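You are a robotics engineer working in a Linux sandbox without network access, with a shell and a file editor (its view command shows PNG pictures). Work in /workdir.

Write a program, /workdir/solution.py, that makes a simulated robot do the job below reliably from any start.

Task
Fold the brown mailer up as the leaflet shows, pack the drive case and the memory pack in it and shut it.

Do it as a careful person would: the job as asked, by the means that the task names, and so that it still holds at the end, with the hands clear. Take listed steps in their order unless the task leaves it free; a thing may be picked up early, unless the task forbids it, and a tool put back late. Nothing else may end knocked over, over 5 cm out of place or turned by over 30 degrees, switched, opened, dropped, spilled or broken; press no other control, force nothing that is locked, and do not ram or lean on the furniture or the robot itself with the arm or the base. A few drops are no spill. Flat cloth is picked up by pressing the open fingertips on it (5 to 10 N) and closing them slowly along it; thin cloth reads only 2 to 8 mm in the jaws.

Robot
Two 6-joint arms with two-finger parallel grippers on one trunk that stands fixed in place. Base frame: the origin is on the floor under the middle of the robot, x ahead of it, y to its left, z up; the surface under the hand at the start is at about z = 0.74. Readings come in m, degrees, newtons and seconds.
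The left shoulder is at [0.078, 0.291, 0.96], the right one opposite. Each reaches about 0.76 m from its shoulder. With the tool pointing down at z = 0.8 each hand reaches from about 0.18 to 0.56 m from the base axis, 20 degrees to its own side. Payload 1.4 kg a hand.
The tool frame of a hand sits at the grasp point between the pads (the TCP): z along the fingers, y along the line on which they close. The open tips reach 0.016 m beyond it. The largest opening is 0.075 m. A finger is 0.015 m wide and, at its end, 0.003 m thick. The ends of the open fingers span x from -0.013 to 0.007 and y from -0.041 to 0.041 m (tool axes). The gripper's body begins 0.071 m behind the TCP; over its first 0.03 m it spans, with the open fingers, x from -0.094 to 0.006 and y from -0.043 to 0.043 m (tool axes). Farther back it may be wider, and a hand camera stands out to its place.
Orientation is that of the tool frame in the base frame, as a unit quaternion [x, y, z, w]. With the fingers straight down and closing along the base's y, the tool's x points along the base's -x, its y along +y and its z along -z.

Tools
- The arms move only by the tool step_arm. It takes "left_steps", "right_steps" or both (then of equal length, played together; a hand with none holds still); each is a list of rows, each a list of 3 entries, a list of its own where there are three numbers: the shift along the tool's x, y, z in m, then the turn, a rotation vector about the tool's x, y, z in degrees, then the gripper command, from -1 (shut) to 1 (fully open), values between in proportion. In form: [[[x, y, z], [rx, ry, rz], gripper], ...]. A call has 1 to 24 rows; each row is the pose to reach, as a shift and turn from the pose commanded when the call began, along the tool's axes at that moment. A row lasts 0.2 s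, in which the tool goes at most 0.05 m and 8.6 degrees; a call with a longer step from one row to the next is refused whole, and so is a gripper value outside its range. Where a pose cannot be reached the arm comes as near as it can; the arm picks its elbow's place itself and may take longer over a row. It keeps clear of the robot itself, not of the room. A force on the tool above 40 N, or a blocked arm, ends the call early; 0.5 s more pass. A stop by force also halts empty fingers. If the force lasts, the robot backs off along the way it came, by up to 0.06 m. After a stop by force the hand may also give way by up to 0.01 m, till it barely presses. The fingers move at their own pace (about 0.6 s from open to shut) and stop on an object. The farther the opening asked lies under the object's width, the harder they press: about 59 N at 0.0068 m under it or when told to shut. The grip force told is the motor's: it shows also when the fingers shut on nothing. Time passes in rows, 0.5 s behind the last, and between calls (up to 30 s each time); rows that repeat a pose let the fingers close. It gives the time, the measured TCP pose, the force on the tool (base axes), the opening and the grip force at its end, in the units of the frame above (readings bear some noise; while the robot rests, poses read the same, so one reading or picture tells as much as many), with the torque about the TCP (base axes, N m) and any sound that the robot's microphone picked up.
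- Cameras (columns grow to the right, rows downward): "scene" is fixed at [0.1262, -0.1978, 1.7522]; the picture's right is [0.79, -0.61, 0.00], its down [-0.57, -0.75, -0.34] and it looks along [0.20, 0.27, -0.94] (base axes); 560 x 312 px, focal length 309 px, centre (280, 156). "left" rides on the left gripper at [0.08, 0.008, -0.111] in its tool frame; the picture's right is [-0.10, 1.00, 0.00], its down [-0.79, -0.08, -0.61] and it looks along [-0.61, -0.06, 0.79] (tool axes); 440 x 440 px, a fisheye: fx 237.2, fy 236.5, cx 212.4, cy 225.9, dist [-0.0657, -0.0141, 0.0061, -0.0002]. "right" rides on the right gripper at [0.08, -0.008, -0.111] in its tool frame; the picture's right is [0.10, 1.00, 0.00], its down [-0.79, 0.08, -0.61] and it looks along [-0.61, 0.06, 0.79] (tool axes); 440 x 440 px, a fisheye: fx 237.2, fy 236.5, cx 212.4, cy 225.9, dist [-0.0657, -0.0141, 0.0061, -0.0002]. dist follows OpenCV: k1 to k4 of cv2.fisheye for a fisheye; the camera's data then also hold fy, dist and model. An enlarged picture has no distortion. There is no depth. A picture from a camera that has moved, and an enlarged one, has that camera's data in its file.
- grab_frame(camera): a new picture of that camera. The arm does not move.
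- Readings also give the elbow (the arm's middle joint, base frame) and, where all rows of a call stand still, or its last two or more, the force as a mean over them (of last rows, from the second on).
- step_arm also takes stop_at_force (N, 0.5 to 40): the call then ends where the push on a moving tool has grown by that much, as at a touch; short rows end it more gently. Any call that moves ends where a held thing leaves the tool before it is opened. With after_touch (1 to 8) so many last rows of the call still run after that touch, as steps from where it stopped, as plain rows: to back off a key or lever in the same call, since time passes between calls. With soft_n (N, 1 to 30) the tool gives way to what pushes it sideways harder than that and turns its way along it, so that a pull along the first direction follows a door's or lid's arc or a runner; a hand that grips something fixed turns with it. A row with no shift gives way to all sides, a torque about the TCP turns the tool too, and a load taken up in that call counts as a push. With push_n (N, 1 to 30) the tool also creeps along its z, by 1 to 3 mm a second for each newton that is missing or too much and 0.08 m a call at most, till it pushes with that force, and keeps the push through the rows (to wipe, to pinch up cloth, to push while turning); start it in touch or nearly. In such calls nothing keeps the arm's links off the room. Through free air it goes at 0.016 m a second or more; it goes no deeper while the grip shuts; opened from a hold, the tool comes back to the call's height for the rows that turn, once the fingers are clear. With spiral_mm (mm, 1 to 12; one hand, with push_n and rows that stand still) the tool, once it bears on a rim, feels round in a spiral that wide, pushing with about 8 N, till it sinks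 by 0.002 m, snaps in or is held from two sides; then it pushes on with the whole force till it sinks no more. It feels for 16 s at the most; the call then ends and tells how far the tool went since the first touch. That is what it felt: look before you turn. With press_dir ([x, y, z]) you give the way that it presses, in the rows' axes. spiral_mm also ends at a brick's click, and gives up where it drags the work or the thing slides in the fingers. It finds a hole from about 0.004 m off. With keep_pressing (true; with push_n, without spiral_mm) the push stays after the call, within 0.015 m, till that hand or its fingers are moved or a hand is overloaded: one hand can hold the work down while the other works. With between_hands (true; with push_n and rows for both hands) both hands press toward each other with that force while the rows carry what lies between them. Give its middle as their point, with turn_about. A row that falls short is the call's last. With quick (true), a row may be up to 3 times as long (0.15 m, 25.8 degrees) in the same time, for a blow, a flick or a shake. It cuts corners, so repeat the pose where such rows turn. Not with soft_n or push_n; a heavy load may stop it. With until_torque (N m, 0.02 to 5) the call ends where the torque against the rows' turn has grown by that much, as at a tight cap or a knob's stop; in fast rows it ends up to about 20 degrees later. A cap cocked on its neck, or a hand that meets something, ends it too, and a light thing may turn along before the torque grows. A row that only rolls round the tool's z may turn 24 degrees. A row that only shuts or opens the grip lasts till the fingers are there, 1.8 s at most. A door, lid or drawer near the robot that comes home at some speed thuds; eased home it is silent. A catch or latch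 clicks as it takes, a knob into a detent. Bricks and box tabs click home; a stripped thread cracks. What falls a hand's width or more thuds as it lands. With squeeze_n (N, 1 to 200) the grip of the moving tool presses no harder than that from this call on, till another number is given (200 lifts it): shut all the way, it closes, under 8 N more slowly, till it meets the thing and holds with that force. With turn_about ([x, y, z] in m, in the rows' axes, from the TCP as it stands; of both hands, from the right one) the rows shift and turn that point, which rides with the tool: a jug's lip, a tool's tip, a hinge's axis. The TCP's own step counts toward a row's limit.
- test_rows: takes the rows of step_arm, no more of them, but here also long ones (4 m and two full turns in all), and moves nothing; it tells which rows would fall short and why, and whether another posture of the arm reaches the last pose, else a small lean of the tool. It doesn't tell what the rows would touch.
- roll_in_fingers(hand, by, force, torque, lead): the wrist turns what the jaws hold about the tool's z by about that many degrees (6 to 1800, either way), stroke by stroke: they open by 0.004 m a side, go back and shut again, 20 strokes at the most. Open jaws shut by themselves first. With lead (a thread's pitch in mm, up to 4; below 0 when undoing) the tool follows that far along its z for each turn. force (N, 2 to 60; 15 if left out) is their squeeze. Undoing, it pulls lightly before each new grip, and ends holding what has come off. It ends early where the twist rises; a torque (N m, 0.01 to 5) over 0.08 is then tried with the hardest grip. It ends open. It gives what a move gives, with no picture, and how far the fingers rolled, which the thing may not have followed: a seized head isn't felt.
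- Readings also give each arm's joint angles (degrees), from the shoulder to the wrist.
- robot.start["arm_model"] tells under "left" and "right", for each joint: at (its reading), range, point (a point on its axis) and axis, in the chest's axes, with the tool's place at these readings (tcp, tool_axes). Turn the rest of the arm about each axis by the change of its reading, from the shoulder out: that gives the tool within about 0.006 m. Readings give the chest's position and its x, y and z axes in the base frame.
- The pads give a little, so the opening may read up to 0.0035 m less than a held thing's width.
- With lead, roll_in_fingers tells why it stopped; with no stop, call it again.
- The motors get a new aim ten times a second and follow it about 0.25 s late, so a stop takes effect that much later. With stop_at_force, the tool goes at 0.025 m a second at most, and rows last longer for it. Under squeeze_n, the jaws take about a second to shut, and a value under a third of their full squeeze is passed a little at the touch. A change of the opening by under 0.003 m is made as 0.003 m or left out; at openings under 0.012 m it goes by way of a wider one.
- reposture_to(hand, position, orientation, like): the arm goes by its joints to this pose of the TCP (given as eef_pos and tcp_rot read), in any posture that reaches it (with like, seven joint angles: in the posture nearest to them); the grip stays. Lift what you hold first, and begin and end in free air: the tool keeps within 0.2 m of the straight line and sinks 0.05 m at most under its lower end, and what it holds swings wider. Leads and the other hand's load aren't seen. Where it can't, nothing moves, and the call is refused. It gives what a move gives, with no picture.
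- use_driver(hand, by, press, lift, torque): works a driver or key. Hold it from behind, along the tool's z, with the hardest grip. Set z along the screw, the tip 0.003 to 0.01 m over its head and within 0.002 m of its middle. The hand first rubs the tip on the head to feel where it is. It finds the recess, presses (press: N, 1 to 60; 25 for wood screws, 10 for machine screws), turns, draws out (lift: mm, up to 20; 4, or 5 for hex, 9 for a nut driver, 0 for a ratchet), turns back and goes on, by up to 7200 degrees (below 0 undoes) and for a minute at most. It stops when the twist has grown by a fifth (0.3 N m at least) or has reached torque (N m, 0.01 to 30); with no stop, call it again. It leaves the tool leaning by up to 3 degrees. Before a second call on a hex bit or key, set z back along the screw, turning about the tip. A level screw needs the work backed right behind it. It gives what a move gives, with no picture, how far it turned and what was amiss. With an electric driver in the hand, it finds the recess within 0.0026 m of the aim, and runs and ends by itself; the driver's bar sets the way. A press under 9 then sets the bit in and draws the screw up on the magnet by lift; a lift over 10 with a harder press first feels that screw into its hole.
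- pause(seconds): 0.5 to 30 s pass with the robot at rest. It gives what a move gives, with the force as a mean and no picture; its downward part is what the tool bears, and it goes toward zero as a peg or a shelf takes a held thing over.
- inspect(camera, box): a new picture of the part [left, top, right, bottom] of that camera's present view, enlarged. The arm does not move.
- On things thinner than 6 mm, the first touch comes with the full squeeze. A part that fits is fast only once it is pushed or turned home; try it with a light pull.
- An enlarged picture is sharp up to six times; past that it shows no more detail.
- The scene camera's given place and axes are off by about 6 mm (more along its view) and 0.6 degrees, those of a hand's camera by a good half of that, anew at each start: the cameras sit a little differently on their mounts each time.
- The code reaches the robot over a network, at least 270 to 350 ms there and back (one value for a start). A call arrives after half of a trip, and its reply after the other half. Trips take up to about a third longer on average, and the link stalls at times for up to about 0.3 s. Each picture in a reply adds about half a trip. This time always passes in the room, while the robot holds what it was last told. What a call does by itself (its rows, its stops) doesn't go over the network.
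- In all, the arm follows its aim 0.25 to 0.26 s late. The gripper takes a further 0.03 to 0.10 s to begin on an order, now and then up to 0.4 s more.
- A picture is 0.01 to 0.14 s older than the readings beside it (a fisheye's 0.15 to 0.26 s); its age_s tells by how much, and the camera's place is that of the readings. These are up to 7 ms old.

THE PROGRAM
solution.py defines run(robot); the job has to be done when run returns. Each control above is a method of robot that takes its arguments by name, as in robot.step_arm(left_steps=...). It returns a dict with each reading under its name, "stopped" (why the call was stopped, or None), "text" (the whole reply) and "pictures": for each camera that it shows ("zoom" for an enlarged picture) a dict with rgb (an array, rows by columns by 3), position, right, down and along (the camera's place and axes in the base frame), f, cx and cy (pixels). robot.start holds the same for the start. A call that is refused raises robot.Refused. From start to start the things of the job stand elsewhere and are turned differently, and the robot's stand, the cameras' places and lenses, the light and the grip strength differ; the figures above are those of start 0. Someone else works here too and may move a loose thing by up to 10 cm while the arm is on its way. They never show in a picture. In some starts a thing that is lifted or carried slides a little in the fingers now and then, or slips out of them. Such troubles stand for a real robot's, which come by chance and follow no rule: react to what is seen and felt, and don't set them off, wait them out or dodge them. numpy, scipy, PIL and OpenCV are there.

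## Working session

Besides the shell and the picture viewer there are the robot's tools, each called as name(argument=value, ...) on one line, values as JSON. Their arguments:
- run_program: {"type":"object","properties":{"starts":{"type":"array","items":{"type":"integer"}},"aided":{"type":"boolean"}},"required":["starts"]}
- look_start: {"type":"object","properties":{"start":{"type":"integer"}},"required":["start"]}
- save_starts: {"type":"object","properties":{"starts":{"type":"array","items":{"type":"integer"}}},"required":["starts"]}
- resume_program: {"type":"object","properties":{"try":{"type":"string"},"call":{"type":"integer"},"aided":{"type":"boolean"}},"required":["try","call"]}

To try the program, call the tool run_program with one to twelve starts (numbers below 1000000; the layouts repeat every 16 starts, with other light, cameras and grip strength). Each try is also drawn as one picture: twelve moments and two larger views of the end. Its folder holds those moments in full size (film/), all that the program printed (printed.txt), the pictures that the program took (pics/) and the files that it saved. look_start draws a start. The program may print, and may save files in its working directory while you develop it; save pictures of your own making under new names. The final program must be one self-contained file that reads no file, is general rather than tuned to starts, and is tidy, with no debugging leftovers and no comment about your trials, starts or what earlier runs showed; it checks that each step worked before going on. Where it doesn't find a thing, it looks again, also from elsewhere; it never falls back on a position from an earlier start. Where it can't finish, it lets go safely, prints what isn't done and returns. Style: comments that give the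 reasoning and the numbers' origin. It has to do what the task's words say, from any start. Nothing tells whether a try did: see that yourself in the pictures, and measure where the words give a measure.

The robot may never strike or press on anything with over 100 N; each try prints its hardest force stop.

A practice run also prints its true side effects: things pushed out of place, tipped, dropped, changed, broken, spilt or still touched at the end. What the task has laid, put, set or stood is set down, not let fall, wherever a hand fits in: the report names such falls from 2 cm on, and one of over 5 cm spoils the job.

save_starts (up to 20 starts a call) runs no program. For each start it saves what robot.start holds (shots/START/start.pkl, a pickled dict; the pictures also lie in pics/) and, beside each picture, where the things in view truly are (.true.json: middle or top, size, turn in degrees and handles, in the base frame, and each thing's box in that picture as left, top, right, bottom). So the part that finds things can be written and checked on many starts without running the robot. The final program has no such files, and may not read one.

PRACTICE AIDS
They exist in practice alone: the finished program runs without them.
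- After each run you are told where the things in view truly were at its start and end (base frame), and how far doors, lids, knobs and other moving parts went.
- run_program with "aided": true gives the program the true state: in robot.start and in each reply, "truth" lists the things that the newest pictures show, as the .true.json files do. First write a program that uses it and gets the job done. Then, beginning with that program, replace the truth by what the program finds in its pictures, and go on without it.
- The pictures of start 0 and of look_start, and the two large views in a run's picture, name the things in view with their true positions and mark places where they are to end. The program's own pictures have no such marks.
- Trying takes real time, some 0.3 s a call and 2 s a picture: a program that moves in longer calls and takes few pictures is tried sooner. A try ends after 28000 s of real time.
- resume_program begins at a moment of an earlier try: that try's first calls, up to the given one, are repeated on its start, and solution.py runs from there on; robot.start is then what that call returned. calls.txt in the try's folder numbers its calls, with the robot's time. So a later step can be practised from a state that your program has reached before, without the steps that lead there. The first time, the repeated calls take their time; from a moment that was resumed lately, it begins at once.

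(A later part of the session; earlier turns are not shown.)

```bash
cd /workdir; ls dev dev/src; wc -l dev/src/*
```

```text
dev:
a1.py
a2.py
a3.py
bodyB.pkl
build.sh
cal.pkl
cal1.py
cal2.py
cal3.py
cal4.py
cal5.py
clear.py
devutil.py
e1.py
e10.py
e11.py
e12.py
e13.py
e14.py
e15.py
e16.py
e17.py
e18.py
e19.py
e2.py
e20.py
e21.py
e22.py
e23.py
e24.py
e25.py
e26.py
e27.py
e28.py
e29.py
e3.py
e30.py
e31.py
e32.py
e33.py
e34.py
e35.py
e36.py
e4.py
e5.py
e6.py
e7.py
e8.py
e9.py
edges.py
fit0.py
geo.py
last.sh
lib0.py
mont.py
off.py
outl.py
p1.py
p10.py
p2.py
p3.py
p4.py
p5.py
p6.py
p7.py
p8.py
p9.py
pr.sh
rect1.py
rect2.py
src
tip0.py
tip1.py

dev/src:
10_geom.py
20_arm.py
30_view.py
40_mailer.py
50_rig.py
55_free.py
60_calib.py
70_fold.py
75_job.py
78_lid.py
  126 dev/src/10_geom.py
  152 dev/src/20_arm.py
   90 dev/src/30_view.py
  198 dev/src/40_mailer.py
  137 dev/src/50_rig.py
   99 dev/src/55_free.py
   54 dev/src/60_calib.py
   35 dev/src/70_fold.py
  379 dev/src/75_job.py
   79 dev/src/78_lid.py
 1349 total
```

```bash
cd /workdir; cat dev/src/10_geom.py dev/src/20_arm.py dev/src/50_rig.py
```

```text
import re

import cv2
import numpy as np
from scipy.ndimage import map_coordinates
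from scipy.spatial import cKDTree
from scipy.spatial.transform import Rotation

# Lengths are in mm throughout; metres appear only where the robot is spoken to.
TABLE = 740.0
X, Y, Z = np.eye(3)


class Failed(Exception):
    """A step could not be made to work."""


# ------------------------------------------------------------------ geometry

def unit(v):
    v = np.asarray(v, float)
    return v / np.linalg.norm(v, axis=-1, keepdims=True)


def cross(a, b):
    """np.cross without its overhead, which would dominate the arm's kinematics."""
    return a[..., [1, 2, 0]] * b[..., [2, 0, 1]] - a[..., [2, 0, 1]] * b[..., [1, 2, 0]]


def spin(v):
    """Rotation matrix of a rotation vector (radians)."""
    a = np.sqrt(v @ v)
    if a < 1e-12:
        return np.eye(3)
    x, y, z = v / a
    k = np.array([[0, -z, y], [z, 0, -x], [-y, x, 0]])
    return np.eye(3) + np.sin(a) * k + (1 - np.cos(a)) * k @ k


def rot(axis, deg):
    return spin(unit(axis) * np.radians(deg))


def rotvec(R):
    v = np.array([R[2, 1] - R[1, 2], R[0, 2] - R[2, 0], R[1, 0] - R[0, 1]]) / 2
    s, c = np.sqrt(v @ v), (np.trace(R) - 1) / 2
    if c < -0.9:
        return Rotation.from_matrix(R).as_rotvec()
    return v if s < 1e-9 else v * np.arctan2(s, c) / s


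def pose(p=(0, 0, 0), R=None):
    T = np.eye(4)
    T[:3, 3] = p
    if R is not None:
        T[:3, :3] = R
    return T


def twist(d):
    """Pose from a shift and a rotation vector."""
    return pose(d[:3], spin(d[3:]))


def inv(T):
    return pose(-T[:3, :3].T @ T[:3, 3], T[:3, :3].T)


def apply(T, P):
    return np.asarray(P, float) @ T[:3, :3].T + T[:3, 3]


def gap(A, B):
    """Shift and rotation vector, in the outer frame's axes, that take pose A to pose B."""
    return np.r_[B[:3, 3] - A[:3, 3], rotvec(B[:3, :3] @ A[:3, :3].T)]


def blend(A, B, f):
    d = gap(A, B) * f
    return pose(A[:3, 3] + d[:3], spin(d[3:]) @ A[:3, :3])


def apart(A, B):
    """Distance (mm) and angle (degrees) between two poses."""
    d = gap(A, B)
    return np.linalg.norm(d[:3]), np.degrees(np.linalg.norm(d[3:]))


def shifted(T, d):
    return pose(d) @ T


def polar(r, deg):
    return r * np.cos(deg * DEG), r * np.sin(deg * DEG)


def steps(first, last, most):
    """Even steps of at most `most` from after `first` up to `last`."""
    return np.linspace(first, last, max(1, int(np.ceil(abs(last - first) / most))) + 1)[1:]


def grid(*spans, step):
    """Points that fill a box, given as a (low, high) span for each axis."""
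    axes = [np.linspace(a, b, int(np.ceil((b - a) / step)) + 1) for a, b in spans]
    return np.stack(np.meshgrid(*axes), -1).reshape(-1, len(spans))


def on_table(x, y, yaw):
    return pose((x, y, TABLE), rot(Z, yaw))


def wrap(deg, period=360):
    return (deg + period / 2) % period - period / 2


def along_edges(chains, step):
    """Evenly spaced points on polylines, with the direction of the line at each."""
    points, ways = [], []
    for chain in chains:
        for a, b in zip(np.array(chain[:-1], float), np.array(chain[1:], float)):
            n = max(1, int(np.linalg.norm(b - a) / step))
            points += [a + (b - a) * (i + 0.5) / n for i in range(n)]
            ways += [unit(b - a)] * n
    return np.array(points), np.array(ways)


# ------------------------------------------------------------------ the arms

DEG = np.pi / 180
JOINTS = [0, 1, 3, 4, 5, 6]      # the third of the seven listed joints does not exist


class Arm:
    """One arm: the kinematics that its readings follow, and where it truly is.

    The readings come from the motors. The true hand differs from them by what `error` holds:
    the place of the arm's foot (6), the joints' zeros (6), the camera's seat on the hand (6),
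    the joints' sag per N m of weight (6) and their play (6). It is fitted anew at each start.
    """
    FOOT, ZERO, SEAT, SAG, PLAY = (slice(6 * i, 6 * i + 6) for i in range(5))
    # Usual values and spreads of the errors; the seat's are those given for the hand cameras.
    USUAL = np.r_[0, 0, 0, 0, -.7 * DEG, np.zeros(13), np.array([0, .06, .05, .4, .4, 0]) * DEG,
                  np.array([.16, .05, .01, .11, .09, .08]) * DEG]
    SPREAD = np.r_[[12] * 3, np.array([.2, .5, .2, .8, .8, .8, 2.5, 2.5, 2.5]) * DEG,
                   [3.5] * 3, [.3 * DEG] * 3, np.array([.001, .02, .03, .1, .15, .001]) * DEG,
                   [.025 * DEG] * 6]
    # A moving joint trails its command by its friction over its stiffness.
    FRICTION = np.array([.24, .76, .56, .40, .44, .44]) * DEG
    STIFFNESS = np.array([80, 80, 80, 10, 10, 10])                   # N m / rad

    def __init__(self, name, start):
        self.name, self.side = name, 1 if name == "left" else -1
        model, chest = start["arm_model"][name], np.array(start["chest position"])
        self.home = np.radians(model["at"])[JOINTS]
        self.low, self.high = np.radians(model["range"])[JOINTS].T
        self.points = (np.array(model["point"])[JOINTS] + chest) * 1000
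        self.axes = unit(np.array(model["axis"])[JOINTS])
        self.tool = pose((model["tcp"] + chest) * 1000,
                         Rotation.from_matrix(np.array(model["tool_axes"]).T).as_matrix())
        self.mount = inv(self.tool) @ stated_pose(start["pictures"][name])
        self.error = self.USUAL.copy()
        self.q = self.home.copy()           # motor angles as last read
        self.aim = self.home.copy()         # motor angles wanted at the end of the last move
        self.sent = self.home.copy()        # motor angles commanded to get there
        self.way = np.zeros(6)              # the way each joint last went
        self.goal = self.tool.copy()        # true pose wanted at the end of the last move
        self.load = np.zeros(3)             # force (N) with which the hand is meant to press
        self.grip, self.opening = 1.0, start[name + "_opening"] * 1000

    def chain(self, q):
        """Tool pose, joint points and joint axes of the ideal arm."""
        R, t, points, axes = np.eye(3), np.zeros(3), np.empty((6, 3)), np.empty((6, 3))
        for i in range(6):
            points[i], axes[i] = R @ self.points[i] + t, R @ self.axes[i]
            R = R @ spin(self.axes[i] * (q[i] - self.home[i]))
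            t = points[i] - R @ self.points[i]
        return pose(t, R) @ self.tool, points, axes

    def jacobian(self, q):
        T, points, axes = self.chain(q)
        return T, np.vstack([cross(axes, T[:3, 3] - points).T, axes.T])

    def weight_torques(self, q):
        """N m on each joint from point masses (kg) for upper arm, forearm, wrist and hand."""
        T, points, axes = self.chain(q)
        masses = (((points[1] + points[2]) / 2, 1.2, 2), ((points[2] + points[3]) / 2, 0.9, 3),
                  (points[4], 0.45, 4), (apply(T, (-40, 0, -110)), 0.9, 6))
        torque = np.zeros(6)
        for at, kg, n in masses:
            torque[:n] -= 9.81e-3 * kg * cross(axes[:n], at - points[:n])[:, 2]
        return torque

    def bend(self, q, way, error, torque=None):
        """How far the links are from the motors' angles."""
        torque = self.weight_torques(q) if torque is None else torque
        # Play is taken up behind the motion in the big joints, by the hand's weight in the wrist.
        slack = np.r_[-way[:3], np.tanh(torque[3:] / 0.05)]
        return error[self.ZERO] + error[self.SAG] * torque + error[self.PLAY] * slack

    @staticmethod
    def foot(error):
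        middle = pose((400, 0, TABLE))      # turned about the work, so shifts and turns decouple
        return middle @ twist(error[Arm.FOOT]) @ inv(middle)

    def true_pose(self, q=None, way=None, error=None, torque=None):
        q, way = self.q if q is None else q, self.way if way is None else way
        error = self.error if error is None else error
        return self.foot(error) @ self.chain(q + self.bend(q, way, error, torque))[0]

    def camera_seat(self, error=None):
        return self.mount @ twist((self.error if error is None else error)[self.SEAT])

    def ideal_angles(self, T, q, margin=0.0):
        """Angles near q that put the ideal arm at T, and by how much (about mm) it misses."""
        weight = np.array([1, 1, 1, 200, 200, 200])
        for _ in range(40):
            now, J = self.jacobian(q)
            miss, J = gap(now, T) * weight, J * weight[:, None]
            step = np.linalg.solve(J.T @ J + 20 * np.eye(6), J.T @ miss)
            new = np.clip(q + step * min(1, 0.35 / (np.abs(step).max() + 1e-12)),
                          self.low + margin, self.high - margin)
            done, q = np.abs(new - q).max() < 2e-5, new
            if done:
                break
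        return q, np.linalg.norm(miss)

    def angles_for(self, T, q, way=None):
        """Motor angles near q that truly put the hand at T, and the miss."""
        way = self.way if way is None else way
        links, miss = self.ideal_angles(inv(self.foot(self.error)) @ T, q, -0.2)
        q = links - self.bend(links, way, self.error)
        inside = np.clip(q, self.low + DEG, self.high - DEG)
        return inside, miss + 200 * np.abs(inside - q).max()

    def read(self, reply):
        """Motor angles from the rounded joint and pose readings together."""
        q = np.radians(reply[self.name + "_joint angles"])[JOINTS]
        T = pose(np.array(reply[self.name + "_eef_pos"]) * 1000,
                 Rotation.from_quat(reply[self.name + "_tcp_rot"]).as_matrix())
        now, J = self.jacobian(q)
        weight = 1 / np.array([.15, .15, .15, 6e-4, 6e-4, 6e-4])
        J = J * weight[:, None]
        self.q = q + np.linalg.solve(J.T @ J + np.eye(6) / (.03 * DEG) ** 2,
                                     J.T @ (gap(now, T) * weight))
        self.opening = reply[self.name + "_opening"] * 1000
        self.force = np.array(reply[self.name + "_ft_force"])
        self.torque = np.array(reply[self.name + "_ft_torque"])

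    def command_for(self, T, load):
        """Motor command that brings the hand to T next, pressing with `load` (N) at the tips.

        Each joint is led by its friction in the way it has to go, so that it does not trail.
        """
        q, miss = self.angles_for(T, self.aim)
        turn = q - self.aim
        way = np.where(np.abs(turn) > 0.04 * DEG, np.sign(turn), self.way)
        q = q + self.error[self.PLAY] * np.r_[(way - self.way)[:3], 0, 0, 0]
        self.aim, self.way, self.goal, self.load = q, way, T, np.asarray(load, float)
        return q + 0.85 * self.FRICTION * way + self.give(q, self.load), miss

    def loaded_pose(self):
        """The true pose, with the sag from what the hand now presses on."""
        pushed = self.jacobian(self.q)[1].T @ np.r_[self.force / 1000, self.torque]
        return self.true_pose(torque=self.weight_torques(self.q) + pushed)

    def tip(self):
        return apply(self.true_pose(), (0, 0, TIP))

    def tip_error(self):
        return self.tip() - apply(self.goal, (0, 0, TIP))

    def give(self, q, load):
        """Turn of the soft joints under a force (N) at the fingertips, and a torque (N m) if given."""
        T, points, axes = self.chain(q)
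        levers = np.c_[cross(axes, apply(T, (0, 0, TIP)) - points) / 1000, axes]
        return levers[:, :len(load)] @ load / self.STIFFNESS


# ------------------------------------------------------------------ moving

DOWN = np.diag([-1.0, 1.0, -1.0])       # fingers straight down, camera toward the robot
NO_LOAD = np.zeros(3)


def stroke(A, B, speed, turn=6.0):
    """Poses on the straight way from A to B, `speed` mm or `turn` degrees from row to row."""
    mm, deg = apart(A, B)
    n = max(1, int(np.ceil(max(mm / speed, deg / turn))))
    return [blend(A, B, (i + 1) / n) for i in range(n)]


class Rig:
    """Both arms, moved by true poses, and the cameras."""
    clicks, slipped = 0, False

    def __init__(self, robot):
        self.robot = robot
        self.left, self.right = self.arms = [Arm(n, robot.start) for n in ("left", "right")]
        self.reply = robot.start

    def send(self, commands, **options):
        """Play motor commands, {arm: [(angles, grip), ...]}; the shorter list waits at its end.

        Returns whether they were played to the end.
        """
        todo, length = dict(commands), max(map(len, commands.values()))
        done = 0
        while done < length:
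            rows, origins, counts = self.rows(todo, done, length)
            self.take(self.robot.step_arm(**options, **{
                arm.name + "_steps": [[(D[:3, 3] / 1000).tolist(), (rotvec(D[:3, :3]) / DEG).tolist(), grip]
                                      for D, grip in ((inv(origins[arm]) @ T, g) for T, _, g in part)]
                for arm, part in rows.items()}))
            for arm, part in rows.items():
                arm.sent = arm.ideal_angles(*part[-1][:2], -0.2)[0]
            why = self.reply["stopped"] or ""
            if not why and "out of reach" not in self.reply["text"]:
                done = counts[-1]
                continue
            print("stopped:", why or re.search(".*out of reach.*", self.reply["text"])[0])
            for arm in self.arms:       # a stop makes the measured poses the commanded ones
                todo.setdefault(arm, [(arm.sent, arm.grip)])
                arm.sent = arm.q.copy()
            if "left the tool" not in why:
                for arm in self.arms:
                    arm.aim, arm.goal, arm.load = arm.q.copy(), arm.true_pose(), NO_LOAD
                return False
            # Card that only brushed both open fingers counts as a held thing: just go on.
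            done = ([done] + counts)[int(re.search(r"row (\d+)", why)[1]) - 1]
            self.slipped = True
        return True

    @staticmethod
    def rows(commands, first, length):
        """Up to 24 rows within the limits of 50 mm and 8.6 degrees, from command `first` on.

        Also returns the poses they begin from and, for each row, how many commands it completes.
        """
        origins = {arm: arm.chain(arm.sent)[0] for arm in commands}
        rows, counts, last = {arm: [] for arm in commands}, [], dict(origins)
        for i in range(first, min(length, first + 24)):
            now = {arm: c[min(i, len(c) - 1)] for arm, c in commands.items()}
            ends = {arm: arm.chain(q)[0] for arm, (q, _) in now.items()}
            n = max(len(stroke(last[arm], ends[arm], 48, 8.3)) for arm in now)
            for arm, (q, grip) in now.items():
                rows[arm] += [(blend(last[arm], ends[arm], (k + 1) / n), q, float(grip)) for k in range(n)]
            counts, last = counts + [i] * (n - 1) + [i + 1], ends
        return {arm: part[:24] for arm, part in rows.items()}, origins, counts[:24]

    def take(self, reply):
        self.reply = reply
        heard = re.search(r"heard: .*", reply["text"])
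        if heard:
            print(heard[0])
            self.clicks += heard[0].count("click")
        for arm in self.arms:
            arm.read(reply)

    def move(self, paths, **options):
        """Take each arm through its waypoints: poses, or (pose, load) or (pose, load, grip)."""
        commands, before = {}, {arm: dict(vars(arm)) for arm in paths}
        for arm, path in paths.items():
            commands[arm] = []
            for point in path:
                T, load, arm.grip = (*point, arm.grip)[:3] if isinstance(point, tuple) \
                    else (point, NO_LOAD, arm.grip)
                q, miss = arm.command_for(T, load)
                if miss > 5:
                    for other, state in before.items():
                        vars(other).update(state)
                    raise Failed(f"the {arm.name} hand does not reach {T[:3, 3].round()}")
                commands[arm].append((np.clip(q, arm.low, arm.high), arm.grip))
        return self.send(commands, **options)

    def settle(self, *arms, within=0.8):
        """In free air: nudge the joints that stuck short of their aim."""
        for _ in range(3):
            commands = {}
            for arm in arms:
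                if np.linalg.norm(arm.tip_error()) > within:
                    short = arm.aim - arm.q
                    way = np.where(np.abs(short) > 0.05 * DEG, np.sign(short), 0)
                    q = np.where(way == 0, arm.sent, np.where(
                        way == arm.way, arm.sent + short, arm.aim + 0.8 * arm.FRICTION * way))
                    arm.way = np.where(way == 0, arm.way, way)
                    arm.aim = arm.angles_for(arm.goal, arm.aim)[0]
                    commands[arm] = [(q, arm.grip)]
            if not commands:
                return
            self.send(commands)

    def swing(self, arm, T, speed=35):
        """Poses from the arm's present goal to T: the tips go straight, the joints turn evenly."""
        goal = arm.angles_for(T, arm.aim)[0]
        ends = [apply(P, TIP * Z) for P in (arm.goal, T)]

        def at(f):
            R = arm.true_pose(arm.aim + (goal - arm.aim) * f)[:3, :3]
            return pose(ends[0] + (ends[1] - ends[0]) * f - TIP * R[:, 2], R)

        way = [at(f) for f in np.linspace(0, 1, 9)]
        n = max(1, int(np.ceil(8 * max(max(mm / speed, deg / 7.5)
                                       for mm, deg in map(apart, way, way[1:])))))
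        return [at((i + 1) / n) for i in range(n - 1)] + [T]

    def look(self, arm):
        """A picture from a hand's camera, with the calibrated pose of that camera."""
        self.seen = self.robot.grab_frame(camera=arm.name)
        view = View(self.seen["pictures"][arm.name])
        view.q = arm.ideal_angles(view.camera @ inv(arm.mount), arm.q, -0.2)[0]
        view.way = np.tanh((arm.sent - view.q) / 0.002)
        view.camera = arm.true_pose(view.q, view.way) @ arm.camera_seat()
        return view
```

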